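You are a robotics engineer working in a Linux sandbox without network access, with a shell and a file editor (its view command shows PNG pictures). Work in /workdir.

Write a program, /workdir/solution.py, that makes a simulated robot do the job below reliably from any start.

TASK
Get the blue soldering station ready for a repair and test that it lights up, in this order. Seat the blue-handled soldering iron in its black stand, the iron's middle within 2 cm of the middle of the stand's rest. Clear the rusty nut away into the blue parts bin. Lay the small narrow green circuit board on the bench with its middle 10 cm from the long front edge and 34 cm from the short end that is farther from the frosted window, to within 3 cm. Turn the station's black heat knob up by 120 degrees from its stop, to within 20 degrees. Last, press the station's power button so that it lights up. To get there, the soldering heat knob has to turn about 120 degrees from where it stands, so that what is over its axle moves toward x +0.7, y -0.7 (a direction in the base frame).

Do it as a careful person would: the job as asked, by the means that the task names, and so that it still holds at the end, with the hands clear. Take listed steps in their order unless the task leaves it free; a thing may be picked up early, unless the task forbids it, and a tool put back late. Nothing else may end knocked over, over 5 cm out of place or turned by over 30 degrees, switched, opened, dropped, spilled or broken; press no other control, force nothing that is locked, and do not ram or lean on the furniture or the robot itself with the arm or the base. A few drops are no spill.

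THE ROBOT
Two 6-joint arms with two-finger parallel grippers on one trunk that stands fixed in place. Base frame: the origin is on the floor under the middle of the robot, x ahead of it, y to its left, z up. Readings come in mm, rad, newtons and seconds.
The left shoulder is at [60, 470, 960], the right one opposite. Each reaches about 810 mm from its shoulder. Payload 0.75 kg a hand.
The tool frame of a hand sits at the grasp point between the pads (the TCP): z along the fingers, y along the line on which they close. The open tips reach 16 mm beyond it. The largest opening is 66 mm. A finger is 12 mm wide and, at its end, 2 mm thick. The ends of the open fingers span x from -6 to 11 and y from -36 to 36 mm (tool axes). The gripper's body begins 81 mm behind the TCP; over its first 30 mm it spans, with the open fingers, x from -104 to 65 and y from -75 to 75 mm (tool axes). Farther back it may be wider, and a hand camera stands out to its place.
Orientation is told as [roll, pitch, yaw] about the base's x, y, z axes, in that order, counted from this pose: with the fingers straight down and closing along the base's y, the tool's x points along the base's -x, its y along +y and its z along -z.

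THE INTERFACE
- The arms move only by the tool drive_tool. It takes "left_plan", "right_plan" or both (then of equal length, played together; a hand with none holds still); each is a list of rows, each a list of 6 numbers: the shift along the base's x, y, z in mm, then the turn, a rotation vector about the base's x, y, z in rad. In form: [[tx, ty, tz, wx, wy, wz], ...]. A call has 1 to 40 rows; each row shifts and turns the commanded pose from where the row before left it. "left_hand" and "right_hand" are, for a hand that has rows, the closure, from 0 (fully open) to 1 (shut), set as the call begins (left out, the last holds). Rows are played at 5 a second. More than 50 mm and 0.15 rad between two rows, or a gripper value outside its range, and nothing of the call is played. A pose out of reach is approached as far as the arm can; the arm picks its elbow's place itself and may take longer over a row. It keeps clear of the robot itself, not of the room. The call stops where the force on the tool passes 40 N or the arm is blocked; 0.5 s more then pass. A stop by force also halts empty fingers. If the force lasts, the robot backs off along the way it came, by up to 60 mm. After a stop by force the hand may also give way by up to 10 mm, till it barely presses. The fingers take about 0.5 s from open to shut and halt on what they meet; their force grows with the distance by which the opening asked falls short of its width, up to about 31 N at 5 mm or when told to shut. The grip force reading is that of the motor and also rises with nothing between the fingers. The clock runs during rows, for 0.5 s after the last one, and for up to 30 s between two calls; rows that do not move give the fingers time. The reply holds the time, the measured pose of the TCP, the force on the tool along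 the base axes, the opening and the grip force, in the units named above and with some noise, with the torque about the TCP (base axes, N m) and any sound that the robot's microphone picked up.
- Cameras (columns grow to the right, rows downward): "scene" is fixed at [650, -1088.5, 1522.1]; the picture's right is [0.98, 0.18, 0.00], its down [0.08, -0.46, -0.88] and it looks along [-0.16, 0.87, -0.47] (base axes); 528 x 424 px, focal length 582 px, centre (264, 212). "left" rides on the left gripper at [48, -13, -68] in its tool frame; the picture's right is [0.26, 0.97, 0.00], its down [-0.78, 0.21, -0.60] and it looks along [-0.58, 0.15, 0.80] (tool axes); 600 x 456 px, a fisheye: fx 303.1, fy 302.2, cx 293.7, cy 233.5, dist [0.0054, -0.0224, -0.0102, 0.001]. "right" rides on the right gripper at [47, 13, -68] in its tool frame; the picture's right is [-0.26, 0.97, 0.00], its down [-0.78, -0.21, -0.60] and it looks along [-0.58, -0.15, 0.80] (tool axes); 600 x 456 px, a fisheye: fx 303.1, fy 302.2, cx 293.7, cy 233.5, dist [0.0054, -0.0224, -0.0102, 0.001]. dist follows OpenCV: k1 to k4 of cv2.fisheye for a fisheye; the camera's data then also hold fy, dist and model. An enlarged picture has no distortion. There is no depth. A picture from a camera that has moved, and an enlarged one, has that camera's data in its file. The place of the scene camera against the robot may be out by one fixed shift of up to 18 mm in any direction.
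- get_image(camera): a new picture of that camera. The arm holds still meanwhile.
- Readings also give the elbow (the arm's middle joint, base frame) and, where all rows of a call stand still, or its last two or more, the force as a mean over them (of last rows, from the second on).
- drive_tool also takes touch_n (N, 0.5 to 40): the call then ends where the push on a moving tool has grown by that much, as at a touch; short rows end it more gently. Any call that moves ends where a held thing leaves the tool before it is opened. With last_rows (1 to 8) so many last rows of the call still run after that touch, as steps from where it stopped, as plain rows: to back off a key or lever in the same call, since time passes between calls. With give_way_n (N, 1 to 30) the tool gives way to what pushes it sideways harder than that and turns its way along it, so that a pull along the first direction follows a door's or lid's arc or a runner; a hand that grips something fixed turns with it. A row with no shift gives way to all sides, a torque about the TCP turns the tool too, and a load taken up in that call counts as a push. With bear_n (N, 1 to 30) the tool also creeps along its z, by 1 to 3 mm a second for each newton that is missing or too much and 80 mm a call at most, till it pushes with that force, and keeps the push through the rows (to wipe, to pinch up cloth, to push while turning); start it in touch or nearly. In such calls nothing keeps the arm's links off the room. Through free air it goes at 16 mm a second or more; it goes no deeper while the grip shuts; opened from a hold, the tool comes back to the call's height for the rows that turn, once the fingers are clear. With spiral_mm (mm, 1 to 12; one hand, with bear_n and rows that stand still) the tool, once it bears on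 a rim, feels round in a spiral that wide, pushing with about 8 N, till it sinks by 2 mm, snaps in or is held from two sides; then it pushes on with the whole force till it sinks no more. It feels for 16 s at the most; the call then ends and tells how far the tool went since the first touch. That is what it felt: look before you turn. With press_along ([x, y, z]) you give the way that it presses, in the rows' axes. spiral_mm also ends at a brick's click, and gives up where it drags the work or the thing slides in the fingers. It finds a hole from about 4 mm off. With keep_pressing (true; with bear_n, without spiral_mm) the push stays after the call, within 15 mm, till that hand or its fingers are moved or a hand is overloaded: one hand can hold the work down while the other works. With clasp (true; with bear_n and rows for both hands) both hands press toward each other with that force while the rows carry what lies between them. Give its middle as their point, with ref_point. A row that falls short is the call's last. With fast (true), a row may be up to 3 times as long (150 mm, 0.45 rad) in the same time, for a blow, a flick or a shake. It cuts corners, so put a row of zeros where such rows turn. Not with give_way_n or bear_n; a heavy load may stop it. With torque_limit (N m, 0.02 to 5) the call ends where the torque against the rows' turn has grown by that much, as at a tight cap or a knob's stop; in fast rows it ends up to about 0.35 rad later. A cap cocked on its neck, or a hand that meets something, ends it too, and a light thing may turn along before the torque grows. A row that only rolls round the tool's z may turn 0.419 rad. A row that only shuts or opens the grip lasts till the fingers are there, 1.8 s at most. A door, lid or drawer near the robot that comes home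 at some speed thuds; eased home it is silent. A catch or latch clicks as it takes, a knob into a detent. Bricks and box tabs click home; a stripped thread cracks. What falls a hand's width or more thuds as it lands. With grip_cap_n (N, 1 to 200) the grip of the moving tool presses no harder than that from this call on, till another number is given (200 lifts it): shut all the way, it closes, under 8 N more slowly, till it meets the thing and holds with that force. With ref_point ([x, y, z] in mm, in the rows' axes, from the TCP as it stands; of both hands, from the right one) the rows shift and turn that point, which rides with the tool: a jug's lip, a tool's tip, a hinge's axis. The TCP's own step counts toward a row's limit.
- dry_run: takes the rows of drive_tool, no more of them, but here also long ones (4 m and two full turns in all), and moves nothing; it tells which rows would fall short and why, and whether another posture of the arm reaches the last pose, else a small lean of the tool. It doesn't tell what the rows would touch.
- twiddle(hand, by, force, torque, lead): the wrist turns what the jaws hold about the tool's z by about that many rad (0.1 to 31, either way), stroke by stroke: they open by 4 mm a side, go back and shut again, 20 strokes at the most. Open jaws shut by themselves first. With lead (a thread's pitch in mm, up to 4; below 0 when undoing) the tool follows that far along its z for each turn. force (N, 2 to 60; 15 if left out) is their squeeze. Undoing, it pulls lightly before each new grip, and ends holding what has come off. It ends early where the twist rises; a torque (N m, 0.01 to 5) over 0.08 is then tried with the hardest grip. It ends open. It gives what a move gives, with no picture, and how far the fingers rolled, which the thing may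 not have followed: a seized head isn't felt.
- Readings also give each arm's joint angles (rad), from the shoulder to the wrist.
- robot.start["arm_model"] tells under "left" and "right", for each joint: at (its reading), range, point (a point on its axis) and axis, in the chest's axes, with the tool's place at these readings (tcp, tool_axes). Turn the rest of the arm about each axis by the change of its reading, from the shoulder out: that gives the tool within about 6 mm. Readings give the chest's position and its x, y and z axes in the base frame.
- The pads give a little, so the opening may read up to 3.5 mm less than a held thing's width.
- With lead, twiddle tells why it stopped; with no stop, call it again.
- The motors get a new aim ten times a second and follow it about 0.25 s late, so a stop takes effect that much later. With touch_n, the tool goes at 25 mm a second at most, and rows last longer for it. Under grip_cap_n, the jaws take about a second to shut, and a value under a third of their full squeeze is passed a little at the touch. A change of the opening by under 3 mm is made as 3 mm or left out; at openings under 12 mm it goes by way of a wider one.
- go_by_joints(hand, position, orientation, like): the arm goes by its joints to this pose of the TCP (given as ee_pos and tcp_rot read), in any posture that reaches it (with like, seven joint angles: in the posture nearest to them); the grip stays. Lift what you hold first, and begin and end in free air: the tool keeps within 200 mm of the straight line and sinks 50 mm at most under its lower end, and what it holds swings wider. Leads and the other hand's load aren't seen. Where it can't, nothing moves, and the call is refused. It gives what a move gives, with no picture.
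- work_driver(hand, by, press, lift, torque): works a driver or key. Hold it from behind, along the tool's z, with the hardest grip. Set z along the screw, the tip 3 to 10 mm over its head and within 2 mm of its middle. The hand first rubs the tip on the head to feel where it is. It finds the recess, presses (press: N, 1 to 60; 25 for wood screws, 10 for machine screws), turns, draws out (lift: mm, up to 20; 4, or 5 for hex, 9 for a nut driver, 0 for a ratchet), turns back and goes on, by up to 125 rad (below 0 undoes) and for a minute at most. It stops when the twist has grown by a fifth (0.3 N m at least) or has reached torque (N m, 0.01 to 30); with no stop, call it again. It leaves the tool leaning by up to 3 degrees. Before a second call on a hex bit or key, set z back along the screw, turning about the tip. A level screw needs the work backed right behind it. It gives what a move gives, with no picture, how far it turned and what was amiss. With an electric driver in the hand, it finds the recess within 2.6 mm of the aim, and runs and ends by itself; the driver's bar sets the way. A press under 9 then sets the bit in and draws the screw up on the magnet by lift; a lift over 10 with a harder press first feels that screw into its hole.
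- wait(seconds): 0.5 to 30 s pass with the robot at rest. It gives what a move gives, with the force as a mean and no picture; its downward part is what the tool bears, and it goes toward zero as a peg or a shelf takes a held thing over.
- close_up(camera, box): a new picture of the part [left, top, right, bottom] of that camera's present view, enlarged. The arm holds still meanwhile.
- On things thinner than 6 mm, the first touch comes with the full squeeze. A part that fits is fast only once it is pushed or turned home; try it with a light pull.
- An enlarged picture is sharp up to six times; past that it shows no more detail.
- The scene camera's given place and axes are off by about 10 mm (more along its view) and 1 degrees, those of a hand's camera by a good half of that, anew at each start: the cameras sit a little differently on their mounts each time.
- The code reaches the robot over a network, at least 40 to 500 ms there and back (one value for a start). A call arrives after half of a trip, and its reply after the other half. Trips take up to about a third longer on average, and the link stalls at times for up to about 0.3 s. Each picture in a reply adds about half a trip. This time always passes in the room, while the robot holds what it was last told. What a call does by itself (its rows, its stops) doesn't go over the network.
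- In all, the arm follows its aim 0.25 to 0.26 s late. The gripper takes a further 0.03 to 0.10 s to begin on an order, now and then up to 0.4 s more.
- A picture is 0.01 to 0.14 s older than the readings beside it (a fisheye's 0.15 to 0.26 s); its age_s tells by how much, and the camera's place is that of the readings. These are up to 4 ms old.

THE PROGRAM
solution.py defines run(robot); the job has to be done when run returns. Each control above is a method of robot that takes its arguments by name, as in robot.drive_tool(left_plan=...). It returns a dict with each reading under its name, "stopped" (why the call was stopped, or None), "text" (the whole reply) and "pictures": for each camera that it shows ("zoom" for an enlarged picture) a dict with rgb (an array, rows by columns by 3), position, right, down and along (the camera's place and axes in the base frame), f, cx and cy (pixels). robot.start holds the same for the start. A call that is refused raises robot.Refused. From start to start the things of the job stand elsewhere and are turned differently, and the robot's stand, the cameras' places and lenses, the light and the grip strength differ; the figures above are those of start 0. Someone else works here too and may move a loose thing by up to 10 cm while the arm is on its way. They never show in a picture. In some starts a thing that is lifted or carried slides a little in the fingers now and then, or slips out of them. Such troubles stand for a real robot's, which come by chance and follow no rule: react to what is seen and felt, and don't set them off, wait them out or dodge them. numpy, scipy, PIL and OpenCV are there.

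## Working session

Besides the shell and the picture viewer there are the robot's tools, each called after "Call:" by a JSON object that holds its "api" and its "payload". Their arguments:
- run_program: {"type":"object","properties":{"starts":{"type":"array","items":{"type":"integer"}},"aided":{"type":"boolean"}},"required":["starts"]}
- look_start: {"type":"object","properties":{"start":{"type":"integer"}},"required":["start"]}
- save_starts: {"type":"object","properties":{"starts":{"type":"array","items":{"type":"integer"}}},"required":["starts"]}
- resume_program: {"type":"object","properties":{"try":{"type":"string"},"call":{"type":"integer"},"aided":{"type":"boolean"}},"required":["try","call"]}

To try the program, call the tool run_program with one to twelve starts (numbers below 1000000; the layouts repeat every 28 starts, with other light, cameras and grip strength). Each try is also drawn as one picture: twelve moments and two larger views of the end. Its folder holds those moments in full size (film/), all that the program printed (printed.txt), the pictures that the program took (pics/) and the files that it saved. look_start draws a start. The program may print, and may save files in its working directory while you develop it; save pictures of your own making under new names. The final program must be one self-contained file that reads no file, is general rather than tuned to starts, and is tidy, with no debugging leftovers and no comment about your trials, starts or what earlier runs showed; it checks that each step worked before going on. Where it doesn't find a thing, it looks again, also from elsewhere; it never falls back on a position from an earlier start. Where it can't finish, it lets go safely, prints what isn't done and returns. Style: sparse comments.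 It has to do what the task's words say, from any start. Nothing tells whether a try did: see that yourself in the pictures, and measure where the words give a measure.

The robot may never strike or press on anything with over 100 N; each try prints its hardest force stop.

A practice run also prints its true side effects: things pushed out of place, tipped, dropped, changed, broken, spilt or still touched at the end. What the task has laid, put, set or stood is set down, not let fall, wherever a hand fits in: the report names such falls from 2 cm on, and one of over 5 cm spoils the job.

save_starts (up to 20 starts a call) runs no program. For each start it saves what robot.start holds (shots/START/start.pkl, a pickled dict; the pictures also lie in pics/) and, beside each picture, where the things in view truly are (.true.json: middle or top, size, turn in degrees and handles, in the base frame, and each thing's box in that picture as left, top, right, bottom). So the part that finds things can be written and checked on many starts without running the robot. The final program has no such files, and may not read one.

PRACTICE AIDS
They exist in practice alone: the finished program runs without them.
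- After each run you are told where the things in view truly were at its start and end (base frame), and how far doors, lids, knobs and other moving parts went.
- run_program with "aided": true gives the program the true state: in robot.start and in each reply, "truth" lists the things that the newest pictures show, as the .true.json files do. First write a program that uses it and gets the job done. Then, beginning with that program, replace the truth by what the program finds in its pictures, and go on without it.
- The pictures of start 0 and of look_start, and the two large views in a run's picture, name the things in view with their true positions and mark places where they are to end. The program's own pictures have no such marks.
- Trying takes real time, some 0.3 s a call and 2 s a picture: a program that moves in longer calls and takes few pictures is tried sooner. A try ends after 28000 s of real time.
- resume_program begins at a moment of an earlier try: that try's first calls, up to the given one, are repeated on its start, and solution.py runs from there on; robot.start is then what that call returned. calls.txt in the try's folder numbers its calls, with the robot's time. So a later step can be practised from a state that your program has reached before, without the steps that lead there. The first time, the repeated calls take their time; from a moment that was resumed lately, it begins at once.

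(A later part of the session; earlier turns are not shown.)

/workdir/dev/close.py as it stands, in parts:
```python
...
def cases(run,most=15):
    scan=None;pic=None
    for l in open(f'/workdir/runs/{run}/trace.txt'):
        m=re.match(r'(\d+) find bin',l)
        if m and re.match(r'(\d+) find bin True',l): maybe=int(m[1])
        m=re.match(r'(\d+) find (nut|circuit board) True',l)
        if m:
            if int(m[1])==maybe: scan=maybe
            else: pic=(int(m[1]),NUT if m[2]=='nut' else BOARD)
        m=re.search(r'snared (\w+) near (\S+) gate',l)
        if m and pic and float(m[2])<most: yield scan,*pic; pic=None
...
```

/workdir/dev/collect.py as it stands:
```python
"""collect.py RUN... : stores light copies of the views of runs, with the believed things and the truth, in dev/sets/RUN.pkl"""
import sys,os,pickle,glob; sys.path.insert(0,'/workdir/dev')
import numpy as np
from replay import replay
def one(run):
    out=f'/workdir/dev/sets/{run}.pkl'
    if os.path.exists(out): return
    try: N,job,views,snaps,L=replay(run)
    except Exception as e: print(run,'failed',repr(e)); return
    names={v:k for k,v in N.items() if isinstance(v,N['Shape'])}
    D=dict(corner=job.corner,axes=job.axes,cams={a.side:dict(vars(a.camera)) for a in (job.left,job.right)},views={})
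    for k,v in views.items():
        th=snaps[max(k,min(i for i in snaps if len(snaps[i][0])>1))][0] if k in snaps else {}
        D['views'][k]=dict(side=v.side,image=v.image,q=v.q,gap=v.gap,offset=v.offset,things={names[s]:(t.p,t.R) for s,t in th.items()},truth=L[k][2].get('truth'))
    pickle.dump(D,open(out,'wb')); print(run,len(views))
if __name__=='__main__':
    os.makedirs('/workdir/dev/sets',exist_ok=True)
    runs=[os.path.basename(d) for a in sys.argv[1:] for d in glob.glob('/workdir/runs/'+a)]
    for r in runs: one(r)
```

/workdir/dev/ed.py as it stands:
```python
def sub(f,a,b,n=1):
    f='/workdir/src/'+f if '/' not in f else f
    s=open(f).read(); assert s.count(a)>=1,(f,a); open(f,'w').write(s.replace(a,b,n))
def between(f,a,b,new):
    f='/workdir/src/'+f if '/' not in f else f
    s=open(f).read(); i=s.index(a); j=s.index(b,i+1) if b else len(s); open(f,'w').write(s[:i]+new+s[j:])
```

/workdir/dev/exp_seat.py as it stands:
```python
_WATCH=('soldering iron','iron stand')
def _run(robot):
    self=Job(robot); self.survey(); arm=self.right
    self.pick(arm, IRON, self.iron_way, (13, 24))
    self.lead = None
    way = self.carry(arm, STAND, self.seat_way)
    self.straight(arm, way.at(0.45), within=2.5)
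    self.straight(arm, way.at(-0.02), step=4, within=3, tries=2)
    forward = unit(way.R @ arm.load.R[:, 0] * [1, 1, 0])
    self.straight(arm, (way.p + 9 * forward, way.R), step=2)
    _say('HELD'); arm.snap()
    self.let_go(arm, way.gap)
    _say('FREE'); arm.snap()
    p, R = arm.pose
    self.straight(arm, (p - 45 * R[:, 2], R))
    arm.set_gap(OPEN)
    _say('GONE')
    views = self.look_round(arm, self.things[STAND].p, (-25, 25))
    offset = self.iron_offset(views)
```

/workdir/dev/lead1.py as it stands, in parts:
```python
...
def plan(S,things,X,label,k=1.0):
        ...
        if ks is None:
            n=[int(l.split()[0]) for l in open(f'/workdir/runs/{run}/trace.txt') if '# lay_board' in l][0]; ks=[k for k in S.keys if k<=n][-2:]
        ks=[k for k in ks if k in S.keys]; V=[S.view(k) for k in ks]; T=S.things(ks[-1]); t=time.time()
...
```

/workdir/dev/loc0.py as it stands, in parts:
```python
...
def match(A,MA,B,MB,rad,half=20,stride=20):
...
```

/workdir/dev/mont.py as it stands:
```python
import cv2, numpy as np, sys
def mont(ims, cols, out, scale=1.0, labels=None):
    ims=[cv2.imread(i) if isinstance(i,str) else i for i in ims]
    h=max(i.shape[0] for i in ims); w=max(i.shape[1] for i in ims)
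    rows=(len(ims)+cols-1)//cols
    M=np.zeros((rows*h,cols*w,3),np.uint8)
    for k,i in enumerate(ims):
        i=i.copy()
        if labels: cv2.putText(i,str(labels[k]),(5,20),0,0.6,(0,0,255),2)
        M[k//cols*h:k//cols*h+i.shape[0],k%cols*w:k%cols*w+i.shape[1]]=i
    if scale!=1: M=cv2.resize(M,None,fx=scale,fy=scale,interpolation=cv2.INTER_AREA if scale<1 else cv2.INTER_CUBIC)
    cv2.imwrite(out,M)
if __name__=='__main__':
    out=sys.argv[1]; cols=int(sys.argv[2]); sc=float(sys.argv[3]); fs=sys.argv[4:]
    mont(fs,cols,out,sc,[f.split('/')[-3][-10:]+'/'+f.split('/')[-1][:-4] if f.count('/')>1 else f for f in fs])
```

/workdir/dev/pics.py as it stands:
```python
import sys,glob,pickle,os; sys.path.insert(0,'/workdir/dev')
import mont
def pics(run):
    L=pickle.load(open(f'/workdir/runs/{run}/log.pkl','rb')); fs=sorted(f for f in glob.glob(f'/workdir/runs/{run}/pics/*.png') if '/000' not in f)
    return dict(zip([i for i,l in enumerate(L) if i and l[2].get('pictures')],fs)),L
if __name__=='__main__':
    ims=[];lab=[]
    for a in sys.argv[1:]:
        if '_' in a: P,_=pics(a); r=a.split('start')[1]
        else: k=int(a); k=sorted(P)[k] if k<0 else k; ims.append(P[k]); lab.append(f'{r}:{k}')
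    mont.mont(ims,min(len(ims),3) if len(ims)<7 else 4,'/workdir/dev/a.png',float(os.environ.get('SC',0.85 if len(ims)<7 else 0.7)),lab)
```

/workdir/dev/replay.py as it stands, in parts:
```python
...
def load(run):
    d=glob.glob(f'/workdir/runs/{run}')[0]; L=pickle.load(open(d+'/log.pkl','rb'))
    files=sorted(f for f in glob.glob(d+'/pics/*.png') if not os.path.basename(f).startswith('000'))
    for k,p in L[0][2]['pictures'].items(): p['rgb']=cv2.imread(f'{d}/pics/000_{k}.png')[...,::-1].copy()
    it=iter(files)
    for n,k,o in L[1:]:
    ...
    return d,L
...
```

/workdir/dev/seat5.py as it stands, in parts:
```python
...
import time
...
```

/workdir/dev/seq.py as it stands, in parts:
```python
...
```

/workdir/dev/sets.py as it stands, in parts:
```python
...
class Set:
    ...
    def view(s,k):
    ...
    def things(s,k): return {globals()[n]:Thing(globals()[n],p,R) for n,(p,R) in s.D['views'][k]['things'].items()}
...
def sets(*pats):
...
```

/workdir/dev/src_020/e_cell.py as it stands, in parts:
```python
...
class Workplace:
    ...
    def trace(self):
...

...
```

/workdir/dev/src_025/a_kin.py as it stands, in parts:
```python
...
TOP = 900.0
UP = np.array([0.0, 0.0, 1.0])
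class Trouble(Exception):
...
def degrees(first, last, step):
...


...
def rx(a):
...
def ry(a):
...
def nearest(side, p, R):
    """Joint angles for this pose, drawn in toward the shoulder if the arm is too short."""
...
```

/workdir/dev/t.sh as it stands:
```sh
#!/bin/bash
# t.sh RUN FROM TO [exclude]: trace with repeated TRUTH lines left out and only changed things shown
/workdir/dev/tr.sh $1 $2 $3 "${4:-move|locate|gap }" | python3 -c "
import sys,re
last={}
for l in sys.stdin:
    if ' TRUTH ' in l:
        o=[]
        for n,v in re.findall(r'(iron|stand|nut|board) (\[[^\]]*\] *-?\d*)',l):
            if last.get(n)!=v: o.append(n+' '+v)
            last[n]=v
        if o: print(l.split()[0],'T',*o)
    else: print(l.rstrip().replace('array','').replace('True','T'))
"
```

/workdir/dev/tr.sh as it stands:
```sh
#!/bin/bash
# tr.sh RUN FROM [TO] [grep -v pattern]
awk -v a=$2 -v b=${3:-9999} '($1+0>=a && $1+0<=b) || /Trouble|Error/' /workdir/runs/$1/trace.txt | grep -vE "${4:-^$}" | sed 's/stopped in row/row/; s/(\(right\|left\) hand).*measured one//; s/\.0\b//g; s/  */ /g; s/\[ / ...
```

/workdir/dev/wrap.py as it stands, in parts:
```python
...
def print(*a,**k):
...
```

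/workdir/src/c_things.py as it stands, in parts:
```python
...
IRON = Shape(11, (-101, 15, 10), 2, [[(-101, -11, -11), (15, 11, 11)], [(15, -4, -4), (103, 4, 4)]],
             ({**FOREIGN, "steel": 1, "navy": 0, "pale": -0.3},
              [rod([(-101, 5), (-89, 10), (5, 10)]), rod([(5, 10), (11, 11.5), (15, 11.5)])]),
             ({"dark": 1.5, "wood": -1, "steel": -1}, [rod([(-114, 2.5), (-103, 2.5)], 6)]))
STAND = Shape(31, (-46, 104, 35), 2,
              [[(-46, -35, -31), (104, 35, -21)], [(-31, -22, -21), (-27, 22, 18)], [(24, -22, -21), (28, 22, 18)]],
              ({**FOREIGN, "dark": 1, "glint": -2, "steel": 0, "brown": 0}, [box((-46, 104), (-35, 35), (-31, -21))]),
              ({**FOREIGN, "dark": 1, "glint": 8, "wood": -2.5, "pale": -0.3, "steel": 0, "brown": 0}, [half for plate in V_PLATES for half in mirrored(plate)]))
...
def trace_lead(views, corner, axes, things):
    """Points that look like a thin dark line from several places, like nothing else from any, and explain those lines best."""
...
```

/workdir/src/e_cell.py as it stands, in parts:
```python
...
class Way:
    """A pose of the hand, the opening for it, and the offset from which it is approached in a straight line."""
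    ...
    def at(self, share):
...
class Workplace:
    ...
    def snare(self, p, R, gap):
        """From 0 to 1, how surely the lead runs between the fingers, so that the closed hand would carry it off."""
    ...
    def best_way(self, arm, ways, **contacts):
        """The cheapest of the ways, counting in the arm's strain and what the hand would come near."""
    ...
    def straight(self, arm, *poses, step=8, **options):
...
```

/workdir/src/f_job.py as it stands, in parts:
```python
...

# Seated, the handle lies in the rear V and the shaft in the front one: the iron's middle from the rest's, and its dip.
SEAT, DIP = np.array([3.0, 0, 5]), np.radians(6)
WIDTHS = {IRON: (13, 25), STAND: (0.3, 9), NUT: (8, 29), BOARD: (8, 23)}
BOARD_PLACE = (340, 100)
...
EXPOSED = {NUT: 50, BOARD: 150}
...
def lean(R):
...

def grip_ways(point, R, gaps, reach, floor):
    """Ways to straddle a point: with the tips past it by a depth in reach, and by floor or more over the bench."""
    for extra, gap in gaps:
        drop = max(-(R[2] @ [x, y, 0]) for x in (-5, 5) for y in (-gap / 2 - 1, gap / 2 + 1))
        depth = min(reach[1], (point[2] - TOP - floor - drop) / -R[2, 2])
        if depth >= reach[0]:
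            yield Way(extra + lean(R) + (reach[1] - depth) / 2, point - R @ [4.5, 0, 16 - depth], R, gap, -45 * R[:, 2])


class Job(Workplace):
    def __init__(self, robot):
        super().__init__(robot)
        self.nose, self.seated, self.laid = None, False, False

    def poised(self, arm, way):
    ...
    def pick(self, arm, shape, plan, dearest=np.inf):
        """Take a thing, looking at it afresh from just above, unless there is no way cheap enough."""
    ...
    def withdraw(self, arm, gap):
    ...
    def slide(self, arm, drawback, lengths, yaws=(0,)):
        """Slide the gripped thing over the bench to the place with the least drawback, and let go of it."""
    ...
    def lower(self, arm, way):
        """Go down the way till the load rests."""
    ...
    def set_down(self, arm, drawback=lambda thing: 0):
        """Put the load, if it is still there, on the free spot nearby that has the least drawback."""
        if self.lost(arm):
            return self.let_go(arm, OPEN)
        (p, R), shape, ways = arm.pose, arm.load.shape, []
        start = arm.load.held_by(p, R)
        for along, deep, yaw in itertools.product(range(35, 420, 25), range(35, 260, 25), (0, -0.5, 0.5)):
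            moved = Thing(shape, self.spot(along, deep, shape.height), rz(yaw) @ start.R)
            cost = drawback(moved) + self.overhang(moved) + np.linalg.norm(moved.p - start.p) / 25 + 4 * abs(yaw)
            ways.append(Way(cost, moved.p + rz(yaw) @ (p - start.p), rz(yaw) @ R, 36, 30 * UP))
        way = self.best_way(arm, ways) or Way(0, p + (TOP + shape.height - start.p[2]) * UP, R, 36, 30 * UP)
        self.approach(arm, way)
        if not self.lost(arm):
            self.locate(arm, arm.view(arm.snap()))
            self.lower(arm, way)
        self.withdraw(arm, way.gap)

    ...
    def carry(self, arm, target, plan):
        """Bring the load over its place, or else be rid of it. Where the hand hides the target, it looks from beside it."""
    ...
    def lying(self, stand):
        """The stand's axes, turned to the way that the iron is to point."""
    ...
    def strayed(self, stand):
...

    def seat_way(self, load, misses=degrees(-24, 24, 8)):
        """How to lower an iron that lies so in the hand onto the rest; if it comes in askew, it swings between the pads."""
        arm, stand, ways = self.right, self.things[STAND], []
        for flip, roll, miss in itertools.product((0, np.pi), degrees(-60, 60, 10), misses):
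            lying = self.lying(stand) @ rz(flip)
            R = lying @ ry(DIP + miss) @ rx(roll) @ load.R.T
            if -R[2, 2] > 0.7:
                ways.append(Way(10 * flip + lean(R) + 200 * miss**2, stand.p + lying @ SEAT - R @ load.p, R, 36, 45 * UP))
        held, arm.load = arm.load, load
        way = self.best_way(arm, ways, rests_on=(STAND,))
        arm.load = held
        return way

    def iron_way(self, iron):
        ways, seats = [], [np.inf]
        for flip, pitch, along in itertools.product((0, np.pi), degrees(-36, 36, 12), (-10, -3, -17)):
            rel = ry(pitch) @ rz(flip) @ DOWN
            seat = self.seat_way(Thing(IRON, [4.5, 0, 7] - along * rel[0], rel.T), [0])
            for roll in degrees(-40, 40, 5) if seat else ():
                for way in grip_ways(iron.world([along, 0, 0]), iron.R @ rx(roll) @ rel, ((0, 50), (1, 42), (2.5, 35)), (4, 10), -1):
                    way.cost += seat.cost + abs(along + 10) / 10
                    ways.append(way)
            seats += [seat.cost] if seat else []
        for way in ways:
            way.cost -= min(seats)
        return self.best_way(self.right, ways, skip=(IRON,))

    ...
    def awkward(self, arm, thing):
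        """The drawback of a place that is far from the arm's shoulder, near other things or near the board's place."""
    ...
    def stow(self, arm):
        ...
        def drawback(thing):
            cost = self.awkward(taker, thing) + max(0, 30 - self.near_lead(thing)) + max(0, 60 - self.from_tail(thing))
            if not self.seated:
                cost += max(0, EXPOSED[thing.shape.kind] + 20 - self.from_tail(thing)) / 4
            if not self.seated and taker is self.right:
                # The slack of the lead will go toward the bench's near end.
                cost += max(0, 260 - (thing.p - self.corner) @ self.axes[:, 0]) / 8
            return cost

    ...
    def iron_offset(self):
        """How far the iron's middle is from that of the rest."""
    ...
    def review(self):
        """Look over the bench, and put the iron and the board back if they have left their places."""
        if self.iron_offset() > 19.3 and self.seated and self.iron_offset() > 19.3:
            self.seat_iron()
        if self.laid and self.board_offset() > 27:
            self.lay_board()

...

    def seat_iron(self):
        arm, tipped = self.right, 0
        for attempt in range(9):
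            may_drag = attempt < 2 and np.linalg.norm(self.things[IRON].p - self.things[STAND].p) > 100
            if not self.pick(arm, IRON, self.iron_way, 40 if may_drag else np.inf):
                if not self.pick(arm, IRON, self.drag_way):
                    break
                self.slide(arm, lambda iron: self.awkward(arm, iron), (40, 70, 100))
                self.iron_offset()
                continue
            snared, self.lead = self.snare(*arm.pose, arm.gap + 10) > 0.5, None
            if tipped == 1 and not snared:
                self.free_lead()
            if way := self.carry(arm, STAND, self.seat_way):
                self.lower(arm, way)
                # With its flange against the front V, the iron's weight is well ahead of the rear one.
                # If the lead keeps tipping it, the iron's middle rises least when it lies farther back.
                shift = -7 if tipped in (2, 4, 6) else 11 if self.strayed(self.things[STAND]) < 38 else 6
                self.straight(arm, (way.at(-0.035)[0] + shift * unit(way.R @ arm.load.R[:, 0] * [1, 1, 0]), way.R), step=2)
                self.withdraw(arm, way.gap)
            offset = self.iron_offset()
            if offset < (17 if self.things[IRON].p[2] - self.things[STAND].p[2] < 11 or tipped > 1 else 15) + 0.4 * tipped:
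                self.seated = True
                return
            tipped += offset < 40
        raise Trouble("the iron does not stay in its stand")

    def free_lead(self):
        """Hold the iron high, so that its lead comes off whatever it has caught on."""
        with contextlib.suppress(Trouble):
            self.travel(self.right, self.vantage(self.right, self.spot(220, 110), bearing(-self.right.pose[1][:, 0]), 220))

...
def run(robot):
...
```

View /workdir/runs/026_start62/film.png

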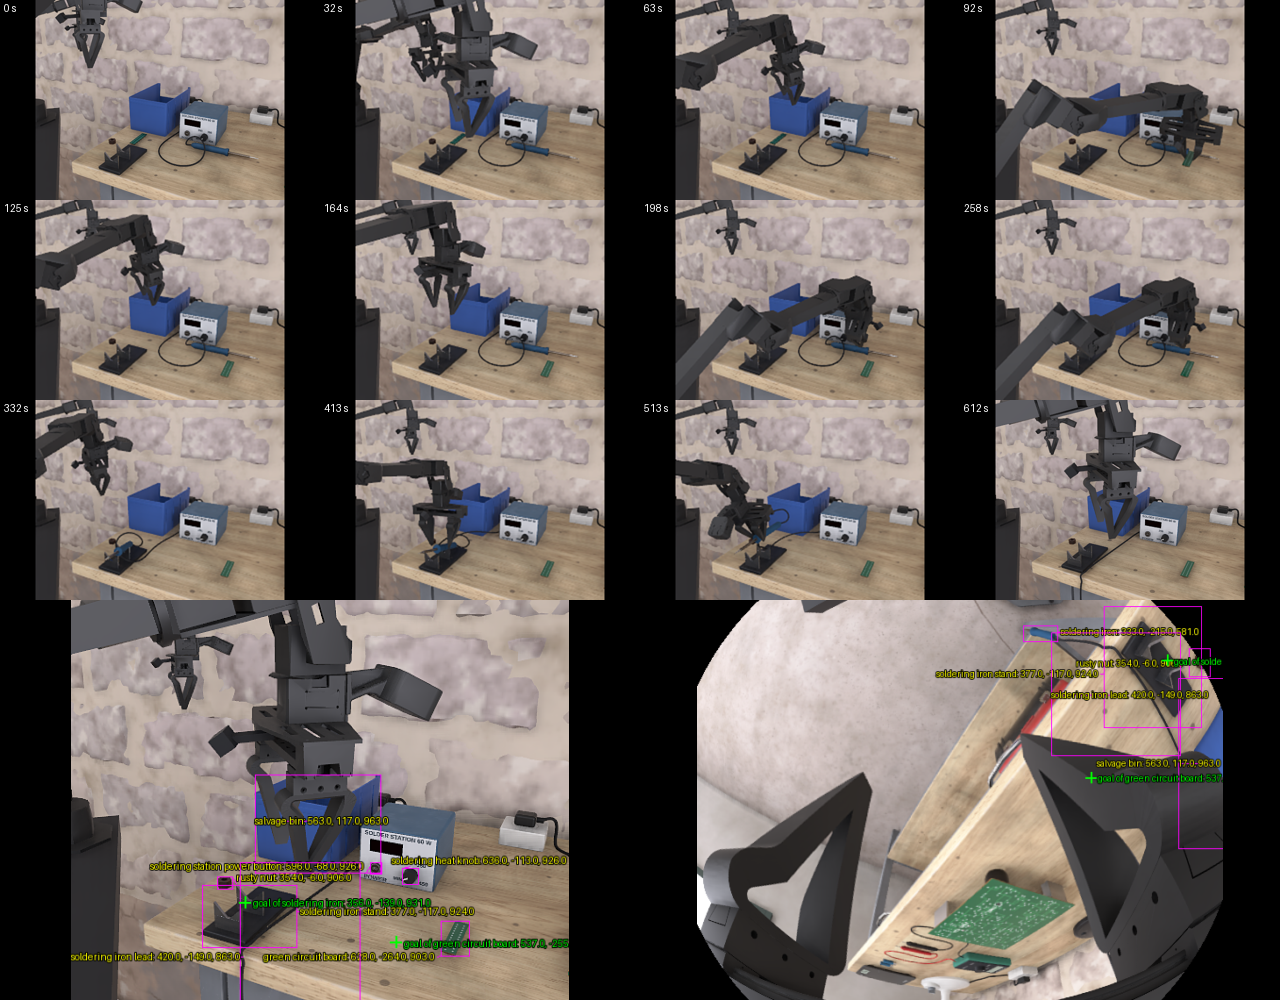

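```bash
cd /workdir; dev/t.sh 026_start62 186 245 'locate|find (bin|nut|cboard)|gap 66|scan' | grep -v "move R .*gap 6[56]" | cut -c1-130 | head -48; python3 - <<'E'
import sys; sys.path.insert(0,'/workdir/dev')
from pics import pics
print(sorted(k for k in pics('026_start62')[0] if k>118))
E
```

```text
186 move R 10 at [351 -149 986] err [1.4 -2.3 -0.7] F [12 12 1] gap 18.5
187 T iron [348,-152,981] -139 stand [350,-147,931] -46 nut [354,-6,906] -114 board [628,-264,903] 45
187 load iron was [6 0 3.7] now [6.6 0 4.5] turn [0 -6.9 -0 ] q 0.74
187 ##### hunt stand
188 move R 11 at [405 -233 1076] err [3.6 3.7 -3.6] F [-14 -7 -13] gap 18.8
189 T iron [403,-237,1071] -129
189 load iron was [6.6 0 4.5] now [6.6 0 4.5] turn [0 0 0] q 0.74 KEPT
189 find stand T [128.7 50.6 31 ] yaw 90 q 1.04 seen 0.52 moved [0.1 3 0 ]
189 seat_way cost 1.1 gap 36 z [-0.8 1.9 -9.8] x [-0.1 -9.8 -1.9]
190 move R 11 at [354 -144 985] err [0.9 0 -1.8] F [12 12 1] gap 18.5
191 T iron [350,-147,980] -137
191 load iron was [6.6 0 4.5] now [6.6 0 4.5] turn [0 0 0] q 0.74 KEPT
192 move R 3 at [354 -145 961] err [1.7 -0.6 -1.4] F [2 1 6] gap 18.5
194 move R 6 calls 2 at [356 -143 945] err [3.2 0.8 4.6] F [6 1 17] gap 18.8
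195 move R 4 at [359 -138 945] err [1.6 1 5.2] F [-12 -13 4] gap 18.8
196 gap 36 -> 35.6 0
197 move R 6 at [356 -147 988] err [0.5 0.5 -1.6] F [-0 1 -10] gap 35.6
200 T iron [367,-138,948] -127 stand [354,-143,931] -46
210 find stand T [130 53.1 31 ] yaw 90 q 0.84 seen 0.65 moved [1.3 2.5 0 ]
210 find iron T [135.7 67.1 46 ] yaw -82 q 0.83 seen 1.00 moved [6.6 10.6 6.5]
210 find cboard T [409.9 162.2 3.5] yaw 90 q 0.82 seen 1.00 moved [0 0 0]
210 iron_offset [14 -5.6 15 ] strayed 6 ('q 0.83','dir',([-9.4,-1.4,3 ]))
210 iron_way cost 45.9 gap 50 z [-4.8 0.8 -8.7] x [0.8 10 0.5]
211 gap 50 -> 49.8 0.1
212 move R 37 at [383 -161 990] err [3.5 -0.5 0.4] F [17 11 1] gap 49.8
213 find iron T [135.4 66.6 46.2] yaw -84 q 0.91 seen 0.92 moved [-0.3 -0.5 0.2]
215 move R 4 calls 2 at [371 -150 966] err [-0.3 -0.4 0.3] F [-3 -2 -2] gap 49.8
216 move R 4 at [369 -143 950] err [3 -0.8 -0.7] F [6 -0 10] gap 49.8
217 gap 0 -> 19.1 32.7
217 seat_way cost 18.3 gap 36 z [1.6 3.8 -9.1] x [-0.7 9.3 3.7]
220 move R 63 calls 3 at [352 -148 982] err [1.8 -0.6 -2 ] F [8 11 -1] gap 19.1
221 T iron [356,-142,984] -138 stand [350,-146,931] -44
221 load iron was [-0.6 0 3.6] now [0.1 0 3.4] turn [0 -13.2 0 ] q 0.90
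221 ##### hunt stand
222 move R 12 at [306 -73 1074] err [11.1 -3.5 -6.2] F [-6 -20 -15] gap 19.1
223 T iron [310,-70,1070] -148
223 load iron was [0.1 0 3.4] now [0.1 0 3.4] turn [0 0 0] q 0.90 KEPT
223 find stand T [127.4 47.7 31 ] yaw 90 q 0.84 seen 0.57 moved [-2.6 -5.5 0 ]
223 seat_way cost 69.2 gap 36 z [0 -4.6 -8.9] x [0.1 -8.9 4.6]
225 move R 42 calls 2 at [355 -143 983] err [3.9 0.2 -1.1] F [-6 -5 0] gap 19.1
226 T iron [351,-144,980] 42
226 load iron was [0.1 0 3.4] now [0.1 0 3.4] turn [0 0 0] q 0.90 KEPT
228 move R 3 calls 2 at [353 -144 960] err [1.9 -0.3 0.7] F [-2 -2 -9] gap 19.1
230 move R 6 calls 2 at [353 -144 940] err [2.5 -0.5 3.1] F [11 11 17] gap 19.1
231 move R 6 at [360 -137 941] err [1.8 -0.8 3.9] F [-17 -19 2] gap 19.1
232 gap 36 -> 36 0.1
233 move R 6 at [378 -123 981] err [3.4 -0.6 -1.1] F [-22 -23 -9] gap 36
236 T iron [289,-232,586] -155 stand [356,-139,931] -44
[120, 122, 125, 135, 137, 139, 141, 143, 145, 148, 155, 157, 159, 168, 170, 172, 174, 176, 178, 181, 187, 189, 191, 200, 202, 204, 206, 208, 210, 213, 221, 223, 226, 236, 238, 240, 242, 244, 246, 248, 250, 252, 254, 256, 258, 260]
```

```bash
cd /workdir; python3 dev/pics.py 026_start62 137 148 170 181 202 213 221 226
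```

```text
(no output)
```

View /workdir/dev/a.png

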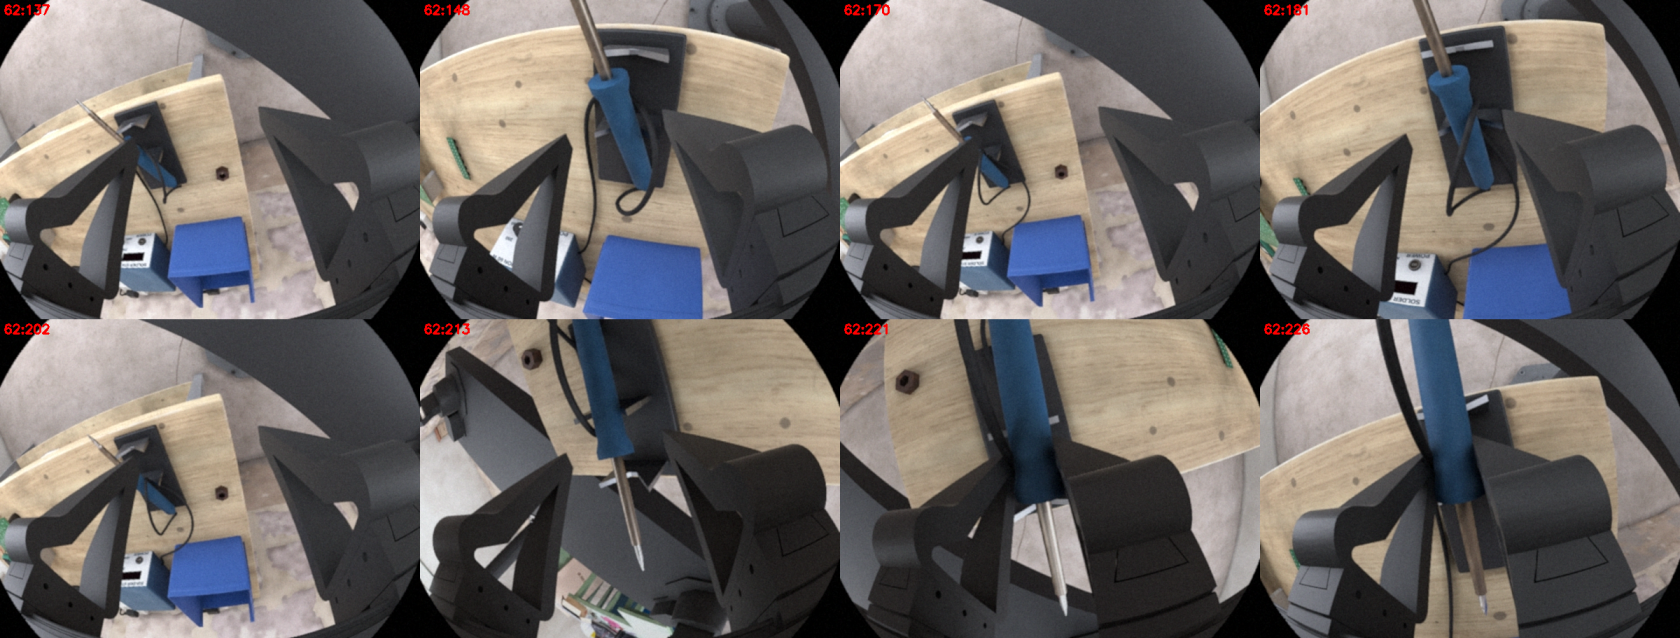

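```bash
cd /workdir; python3 dev/seq.py '019*' '020*' '021*' '022*' '023*' '024*' | sed 's/.*\(^[0-9_]*\) .*|I/\1 |I/' | sed -E 's/^([0-9_]+) [^|]*\|I/\1/' | sed -E 's/\|N.*//' | grep -E "FL|z1[0-9]|z2[0-9]"; echo; for r in runs/02[1-6]*; do awk -v r=$(basename $r) '/seat_way cost/{c=$4+0; if(c>m)m=c} END{if(m>8)printf "%s:%.0f ", r, m}' $r/trace.txt; done | sed 's/start//g'; echo; for r in runs/02[1-6]*; do awk -v r=$(basename $r) '/iron_way cost/{c=$4+0; if(c>m)m=c} END{if(m>20)printf "%s:%.0f ", r, m}' $r/trace.txt; done | sed 's/start//g'; ls dev/exp_seat.py dev/seat5.py
```

```text
019_12 12(13)z11 
019_13 14(17)z10 |K 19(19)z13y13 |S 19(19)z13y13 19(16)z13y13
019_23 17(22)z17y-6 FL 13(12)z5 
020_6 19(17)z18y13
020_11 18(17)z15y16
020_23 17(16)z17y-7
021_11 18(17)z15y17 FL 14(51)z11y12
021_24 12(13)z10 
022_3 18(17)z17y11 FL 16(14)z9y6 
022_12 23(18)z20y-19 FL 15(15)z14 

022_11:10 022_12:39 023_20:95 024_48:99 025_76:80 026_62:69 
021_11:98 021_21:22 022_10:142 022_12:32 022_2:74 024_61:23 026_57:49 026_62:46 026_66:141 dev/exp_seat.py
dev/seat5.py
```

```bash
cd /workdir; cat dev/rs.py | cut -c1-220; echo ----; grep -E "seat_way cost|##### (hunt stand|seat_iron)|iron_offset" runs/025_start76/trace.txt runs/022_start12/trace.txt | cut -d/ -f3- | cut -c11-110 | head -32
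```

```text
exec(open('/workdir/dev/sets.py').read())
S=Set('023_start21')
def B(p): return ((p-S.corner)@S.axes).round(1)
ks=[k for k in S.keys if 98<k<=111]; V=[S.view(k) for k in ks]; T=S.things(ks[-2]); old=T[IRON]
print(ks,B(old.p),old.R[:,0]@S.axes*10,B(np.array(S.truth(111,'soldering iron')['centre'])))
V=[without(v,[T[STATION],T[BIN]]) for v in V]
for t in [fit(Thing(IRON, old.p, rz(bearing(old.R[:, 0])) @ ry(-np.arcsin(old.R[2, 0]))), V, first_step=4.0)]+fit_seated(T[STAND],V):
    s=settled(t,V); print(B(t.p),t.R[:,0]@S.axes*10,'%.0f %.2f'%(t.score,t.quality),np.array([streak(v,t) for v in V])*10,'|',B(s.p),'%.0f %.2f'%(s.score,s.quality))
def planof(S,k,n=6):
    ks=[x for x in S.keys if x<=k][-n:]; V=[S.view(x) for x in ks]; T=S.things(ks[-1])
    return V,T,trace_lead(V,S.corner,S.axes,list(T.values()))
exec('def plan'+open('/workdir/dev/lead1.py').read().split('def plan')[1].split('if __name__')[0])
ims=[]
for run,kk in (('023_start9',(33,89,138,162)),('023_start5',(33,64,89,115))):
    S=Set(run)
    for k in kk:
        V,T,X=planof(S,k); ims+=[plan(S,T,X,f'{run} {k}')]
mont.mont(ims,4,'/workdir/dev/a.png',0.72)
----
55 iron_offset [ 66.4 219.1 -20. ] strayed 31 ('q 0.77', 'dir', array([-3.3,  9.4,  0. ]))
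55 ##### seat_iron
61 seat_way cost 80.3 gap 36 z [-1.3  1.5 -9.8] x [3.2 9.4 1. ]
76 iron_offset [ -6.2 126.9 -20. ] strayed 31 ('q 0.81', 'dir', array([-8.4, -5.4,  0. ]))
82 seat_way cost 77.7 gap 36 z [-1.3  1.6 -9.8] x [3.2 9.4 1.1]
97 iron_offset [-31.8 144.2 -20. ] strayed 31 ('q 0.81', 'dir', array([-9. , -4.4,  0. ]))
103 seat_way cost 79.3 gap 36 z [-2.2  1.8 -9.6] x [-3.2 -9.4 -1. ]
107 ##### hunt stand
109 seat_way cost 8.0 gap 36 z [-0.5  1.9 -9.8] x [-2.  -9.6 -1.7]
111 ##### hunt stand
113 seat_way cost 8.0 gap 36 z [-0.5  1.9 -9.8] x [-2.3 -9.6 -1.7]
134 iron_offset [ 9.  -2.8  7.2] strayed 39 ('q 0.85', 'dir', array([10. , -0.8, -0.4]))
174 iron_offset [ 7.7 -2.6  6.3] strayed 40 ('q 0.86', 'dir', array([10. , -0.7, -0.4]))
200 iron_offset [ 9.2 -2.9  7.7] strayed 39 ('q 0.86', 'dir', array([10. , -0.8, -0.3]))
234 iron_offset [ 8.3 -2.2  6.8] strayed 40 ('q 0.87', 'dir', array([10. , -0.6, -0.5]))
261 iron_offset [ 7.8 -2.5  7.3] strayed 40 ('q 0.86', 'dir', array([10. , -0.7, -0.4]))
33 ##### seat_iron
39 seat_way cost 0.4 gap 36 z [ 0.8  1.1 -9.9] x [ 1.1 -9.9 -1. ]
41 ##### hunt stand
43 seat_way cost 0.6 gap 36 z [ 0.8  1.1 -9.9] x [ 1.1 -9.9 -1. ]
64 iron_offset [ 7.9  2.9 15.8] strayed 1 ('q 0.85', 'dir', array([-9. ,  2.7,  3.3]))
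71 seat_way cost 10.6 gap 36 z [-1.3  3.7 -9.2] x [ 0.8 -9.2 -3.8]
73 ##### hunt stand
75 seat_way cost 4.4 gap 36 z [-1.8  1.7 -9.7] x [ 4.4 -8.7 -2.4]
78 ##### hunt stand
84 seat_way cost 38.7 gap 36 z [-0.4  6.2 -7.8] x [ 1.8 -7.7 -6.2]
86 ##### hunt stand
88 seat_way cost 37.1 gap 36 z [-0.6  5.9 -8.1] x [ 2.2 -7.8 -5.8]
109 iron_offset [ 4.2 -1.3 14. ] strayed 4 ('q 0.88', 'dir', array([-9.7, -1.2,  2.1]))
150 iron_offset [ 5.4 -2.2 11.8] strayed 4 ('q 0.89', 'dir', array([-9.7, -1.2,  2.1]))
177 iron_offset [ 4.5 -2.2 12.5] strayed 4 ('q 0.88', 'dir', array([-9.7, -1.3,  2. ]))
217 iron_offset [ 3.9 -1.8 12.5] strayed 4 ('q 0.88', 'dir', array([-9.7, -1.2,  2. ]))
```

```bash
cd /workdir; dev/t.sh 025_start76 33 135 'locate|find (bin|nut|cboard|iron)|gap |scan|move' | cut -c1-130 | head -50; dev/t.sh 024_start48 33 90 'locate|find (bin|nut|cboard|iron)|gap |scan|move' | cut -c1-130 | head -30
```

```text
33 T iron [509,-286,911] -45 stand [452,-35,931] 135 nut [429,44,906] -124 board [285,-60,903] 45
39 ##### slide
42 ##### review
45 T stand [469,-60,931] 117
55 iron_offset [66.4 219.1 -20 ] strayed 31 ('q 0.77','dir',([-3.3,9.4,0 ]))
55 ##### seat_iron
62 STOP row 31 [[0.7,0.5,-0.1],[-4.3,-3.2,-1.4]]
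62 ##### set_down
66 T iron [532,-169,911] 60
76 iron_offset [-6.2 126.9 -20 ] strayed 31 ('q 0.81','dir',([-8.4,-5.4,0 ]))
83 STOP row 10 [[0.1,0.6,0.6],[-5.1,-3.6,-2.5]]
83 ##### set_down
87 T iron [564,-174,911] 53
97 iron_offset [-31.8 144.2 -20 ] strayed 31 ('q 0.81','dir',([-9 ,-4.4,0 ]))
107 T iron [462,-58,981] -154 stand [430,-67,931] 123
107 load iron was [14.9 -0 7.3] now [19.4 -0 6.3] turn [-0 4 -0] q 0.84
107 ##### hunt stand
109 T iron [464,-185,1063] -142
109 load iron was [19.4 -0 6.3] now [19.4 -0 6.3] turn [0 0 0] q 0.84 KEPT
111 T iron [428,-70,977] -148
111 load iron was [19.4 -0 6.3] now [19.4 -0 6.3] turn [0 0 0] q 0.84 KEPT
111 ##### hunt stand
113 T iron [442,-186,1065] -136
113 load iron was [19.4 -0 6.3] now [19.4 -0 6.3] turn [0 0 0] q 0.84 KEPT
115 T iron [430,-68,980] -149
115 load iron was [19.4 -0 6.3] now [19.4 -0 6.3] turn [0 0 0] q 0.84 KEPT
124 T iron [423,-68,938] -153
134 iron_offset [9 -2.8 7.2] strayed 39 ('q 0.85','dir',([10 ,-0.8,-0.4]))
134 ##### uncover_board
134 ##### bin_nut
33 T iron [509,-286,911] -45 stand [452,-35,931] 135 nut [429,44,906] -124 board [285,-60,903] 45
41 ##### slide
44 ##### review
47 T stand [467,-62,931] 118
57 iron_offset [71 215 -20] strayed 31 ('q 0.77','dir',([-2.9,9.6,0 ]))
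57 ##### seat_iron
66 T iron [463,-66,979] -153
66 load iron was [-5 -0 6.7] now [-4.8 -0 5.7] turn [-0 -11.5 0 ] q 0.92
66 ##### hunt stand
68 T iron [394,-21,1074] -142
68 load iron was [-4.8 -0 5.7] now [-4.8 -0 5.7] turn [0 0 0] q 0.92 KEPT
71 T iron [465,-63,979] -153
71 load iron was [-4.8 -0 5.7] now [-4.8 -0 5.7] turn [0 0 0] q 0.92 KEPT
82 T iron [455,-68,936] -153 stand [462,-66,931] 118
```

```bash
cd /workdir; (python3 dev/collect.py 026_start62 025_start87 >/dev/null 2>&1 &  python3 dev/collect.py 022_start12 026_start68 > /dev/null 2>&1; wait); cat > dev/p9.py <<'E'
"""p9.py RUN... : lead before the first lift of the iron and after each seating"""
exec(open('/workdir/dev/sets.py').read())
exec('def plan'+open('/workdir/dev/lead1.py').read().split('def plan')[1].split('if __name__')[0])
import re
ims=[]
for a in sys.argv[1:]:
    run,*most=a.split(':'); S=Set(run); ks=[]; on=False; last=33
    for l in open(f'/workdir/runs/{run}/trace.txt'):
        m=re.match(r'(\d+) find bin True',l)
        if m: last=int(m[1])
        if '##### bin_nut' in l: break
        if 'iron_way cost' in l and not on: on=True; ks=[last]
        m=re.match(r'(\d+) iron_offset \[([^\]]*)\]',l)
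        if m and on:
            if np.linalg.norm([float(x) for x in m[2].split()])<45: ks.append(last)
            elif len(ks)==1: ks=[last]
    for k in ks[:int(most[0]) if most else 2]:
        kk=[x for x in S.keys if x<=k][-(13 if k<36 else 6):]; V=[S.view(x) for x in kk]; T=S.things(kk[-1])
        X=trace_lead(V,S.corner,S.axes,list(T.values())); im=plan(S,T,X,f"{run.replace('start','')} {k}")
        ims.append(im[30:430,30:])
mont.mont(ims,6,'/workdir/dev/a.png',0.6)
E
python3 dev/p9.py 026_start62:4 021_start6 022_start3:3 025_start87 021_start11 022_start12:3 026_start68
```

```text
(no output)
```

View /workdir/dev/a.png

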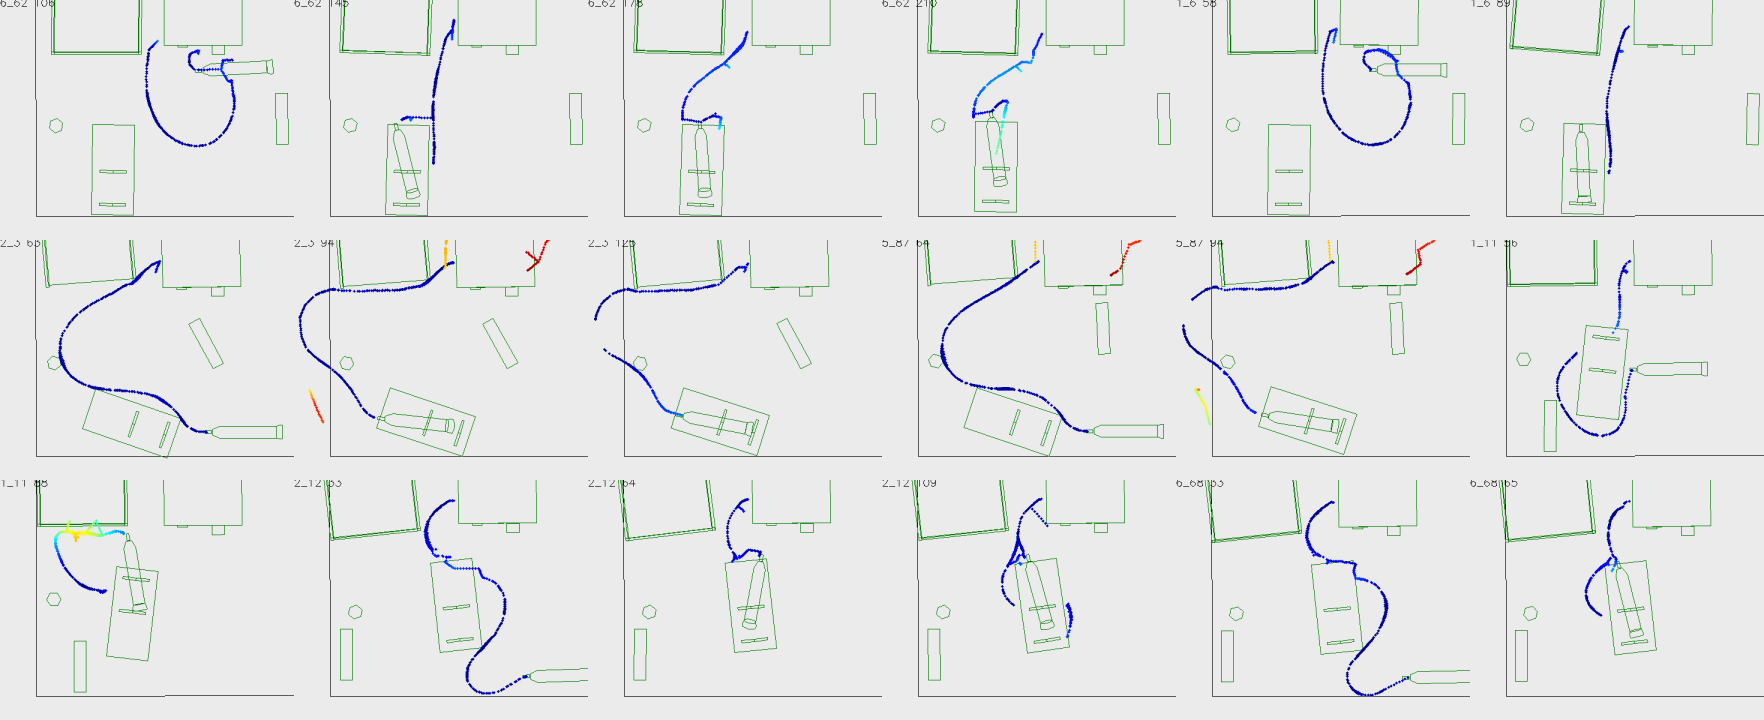

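```bash
cd /workdir; python3 - <<'E'
import sys; sys.path.insert(0,'dev')
from ed import *
sub('f_job.py','''# Seated, the handle lies in the rear V and the shaft in the front one: the iron's middle from the rest's, and its dip.
SEAT, DIP = np.array([3.0, 0, 5]), np.radians(6)
''','''# How the iron sits: its middle from the rest's, and its dip. The handle lies in the rear V, and the shaft in the
# front one or, where the lead weighs it down, the tail on the stand's foot.
LEVEL, LEANING = ((3, 0, 5), np.radians(6)), ((-6, 0, 14.5), np.radians(-19))
''')
sub('f_job.py','''def grip_ways(''','''def winds(arm, first, second):
    """Whether the wrist would take the long way round from one pose to the other, and so wind up the iron's lead."""
    return abs(nearest(arm.side, *first)[5] - nearest(arm.side, *second)[5]) > 3.6


def grip_ways(''')
sub('f_job.py','''        self.nose, self.seated, self.laid = None, False, False
''','''        self.nose, self.seat, self.seated, self.laid = None, LEVEL, None, False
''')
sub('f_job.py','''        way = self.best_way(arm, ways) or Way(0, p + (TOP''','''        ways = [way for way in ways if not winds(arm, (p, R), way.at(0))]
        way = self.best_way(arm, ways) or Way(0, p + (TOP''')
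between('f_job.py','    def seat_way(self','        held, arm.load = arm.load, load','''    def seat_way(self, load):
        """How to lower an iron that lies so in the hand onto the rest; if it comes in askew, it swings between the pads."""
        arm, stand, ways = self.right, self.things[STAND], []
        lying, (middle, dip), in_hand = self.lying(stand), self.seat, load is arm.load
        for roll, miss in itertools.product(degrees(-60, 60, 10), degrees(-24, 24, 8) if in_hand else [0]):
            R = lying @ ry(dip + miss) @ rx(roll) @ load.R.T
            way = Way(lean(R) + 200 * miss**2, stand.p + lying @ middle - R @ load.p, R, 36, 45 * UP)
            if -R[2, 2] > 0.7 and not (in_hand and winds(arm, arm.pose, way.at(0))):
                ways.append(way)
''')
sub('f_job.py','''rel[0], rel.T), [0])''','''rel[0], rel.T))''')
sub('f_job.py','''                    way.cost += seat.cost + abs(along + 10) / 10
''','''                    way.cost += seat.cost + abs(along + 10) / 10 + 60 * winds(self.right, way.at(0), seat.at(0))
''')
sub('f_job.py','''        if self.iron_offset() > 19.3 and self.seated and self.iron_offset() > 19.3:
''','''        limit = np.inf if self.seated is None else max(19.3, self.seated + 3)
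        if self.iron_offset() > limit and self.iron_offset() > limit:
''')
sub('f_job.py','''            if not self.seated:
                cost += max(0, EXPOSED''','''            if self.seated is None:
                cost += max(0, EXPOSED''')
sub('f_job.py','''            if not self.seated and taker is self.right:''','''            if self.seated is None and taker is self.right:''')
between('f_job.py','    def seat_iron(self):','    def free_lead(self):','''    def seat_iron(self):
        arm, tipped = self.right, 0
        for attempt in range(11):
            self.seat = LEANING if tipped in (2, 4, 6) else LEVEL
            may_drag = attempt < 2 and np.linalg.norm(self.things[IRON].p - self.things[STAND].p) > 100
            if not self.pick(arm, IRON, self.iron_way, 40 if may_drag else np.inf):
                if not self.pick(arm, IRON, self.drag_way):
                    break
                self.slide(arm, lambda iron: self.awkward(arm, iron), (40, 70, 100))
                self.iron_offset()
                continue
            snared, self.lead = self.snare(*arm.pose, arm.gap + 10) > 0.5, None
            if tipped % 2 and not snared:
                self.free_lead()
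            if way := self.carry(arm, STAND, self.seat_way):
                self.lower(arm, way)
                if self.seat is LEVEL:
                    # With its flange against the front V, the iron's weight is well ahead of the rear one.
                    push = (11 if self.strayed(self.things[STAND]) < 38 else 6) * self.lying(self.things[STAND])[:, 0]
                    self.straight(arm, (way.at(-0.035)[0] + push, way.R), step=2)
                self.withdraw(arm, way.gap)
            offset = self.iron_offset()
            if offset < (17 if self.things[IRON].p[2] - self.things[STAND].p[2] < 11 or tipped > 1 else 15) + 0.4 * tipped:
                self.seated = offset
                return
            tipped += offset < 40
        raise Trouble("the iron does not stay in its stand")

''')
E
grep -n "SEAT\b\|DIP\b\|seat_way" src/*.py dev/plan.py | cut -c1-150; cat dev/plan.py | cut -c1-200 | head -30
```

```text
src/f_job.py:181:    def seat_way(self, load):
src/f_job.py:199:            seat = self.seat_way(Thing(IRON, [4.5, 0, 7] - along * rel[0], rel.T))
src/f_job.py:336:            if way := self.carry(arm, STAND, self.seat_way):
dev/plan.py:20:    return Thing(IRON,s.p+L@[11,0,5],L@ry(DIP))
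import sys,glob,pickle,time; sys.path.insert(0,'/workdir/dev')
import truth as TR
exec(''.join(open(f).read() for f in sorted(glob.glob('/workdir/src/*.py'))))
np.set_printoptions(precision=1,suppress=True,linewidth=200)
class Rb: start=pickle.load(open('/workdir/shots/0/start.pkl','rb'))
def job(i):
    T=TR.things(i); j=Job(Rb); j.corner=TR.corner(T); j.axes=rz(-np.pi/4)
    P=lambda n:np.array(T[n].get('centre') or T[n].get('top'),float); Y=lambda n,a=0:rz(np.radians(T[n]['yaw']+a))
    j.things[IRON]=Thing(IRON,P('soldering iron'),Y('soldering iron'))
    j.things[STAND]=Thing(STAND,P('iron stand'),Y('iron stand',90))
    j.things[NUT]=Thing(NUT,P('rusty nut'),Y('rusty nut',30))
    j.things[BOARD]=Thing(BOARD,P('green circuit board'),Y('green circuit board'))
    j.things[BIN]=Thing(BIN,P('salvage bin'),Y('salvage bin',90))
    R=rz(np.pi/4); j.things[STATION]=Thing(STATION,P('soldering heat knob')-R@[-8,-26,0],R)
    for a in (j.left,j.right): a.read=ik(a.side,np.array([350,-200 if a is j.right else 200,1100.]),hand_rot(0))
    return j
def B(j,p): return ((p-j.corner)@j.axes)[:2].round()
def seat_at(j,nose):
    s=j.things[STAND]; L=s.R@rz(0 if s.R[:,0]@nose>0 else np.pi)
    return Thing(IRON,s.p+L@[11,0,5],L@ry(DIP))
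def c(w): return '  -' if w is None else '%3.0f'%w.cost
def tilt(w): return '  ' if w is None else '%2.0f'%np.degrees(np.arccos(-w.R[2,2]))
def held(t,w): return Thing(t.shape,(t.p-w.p)@w.R,w.R.T@t.R)
```

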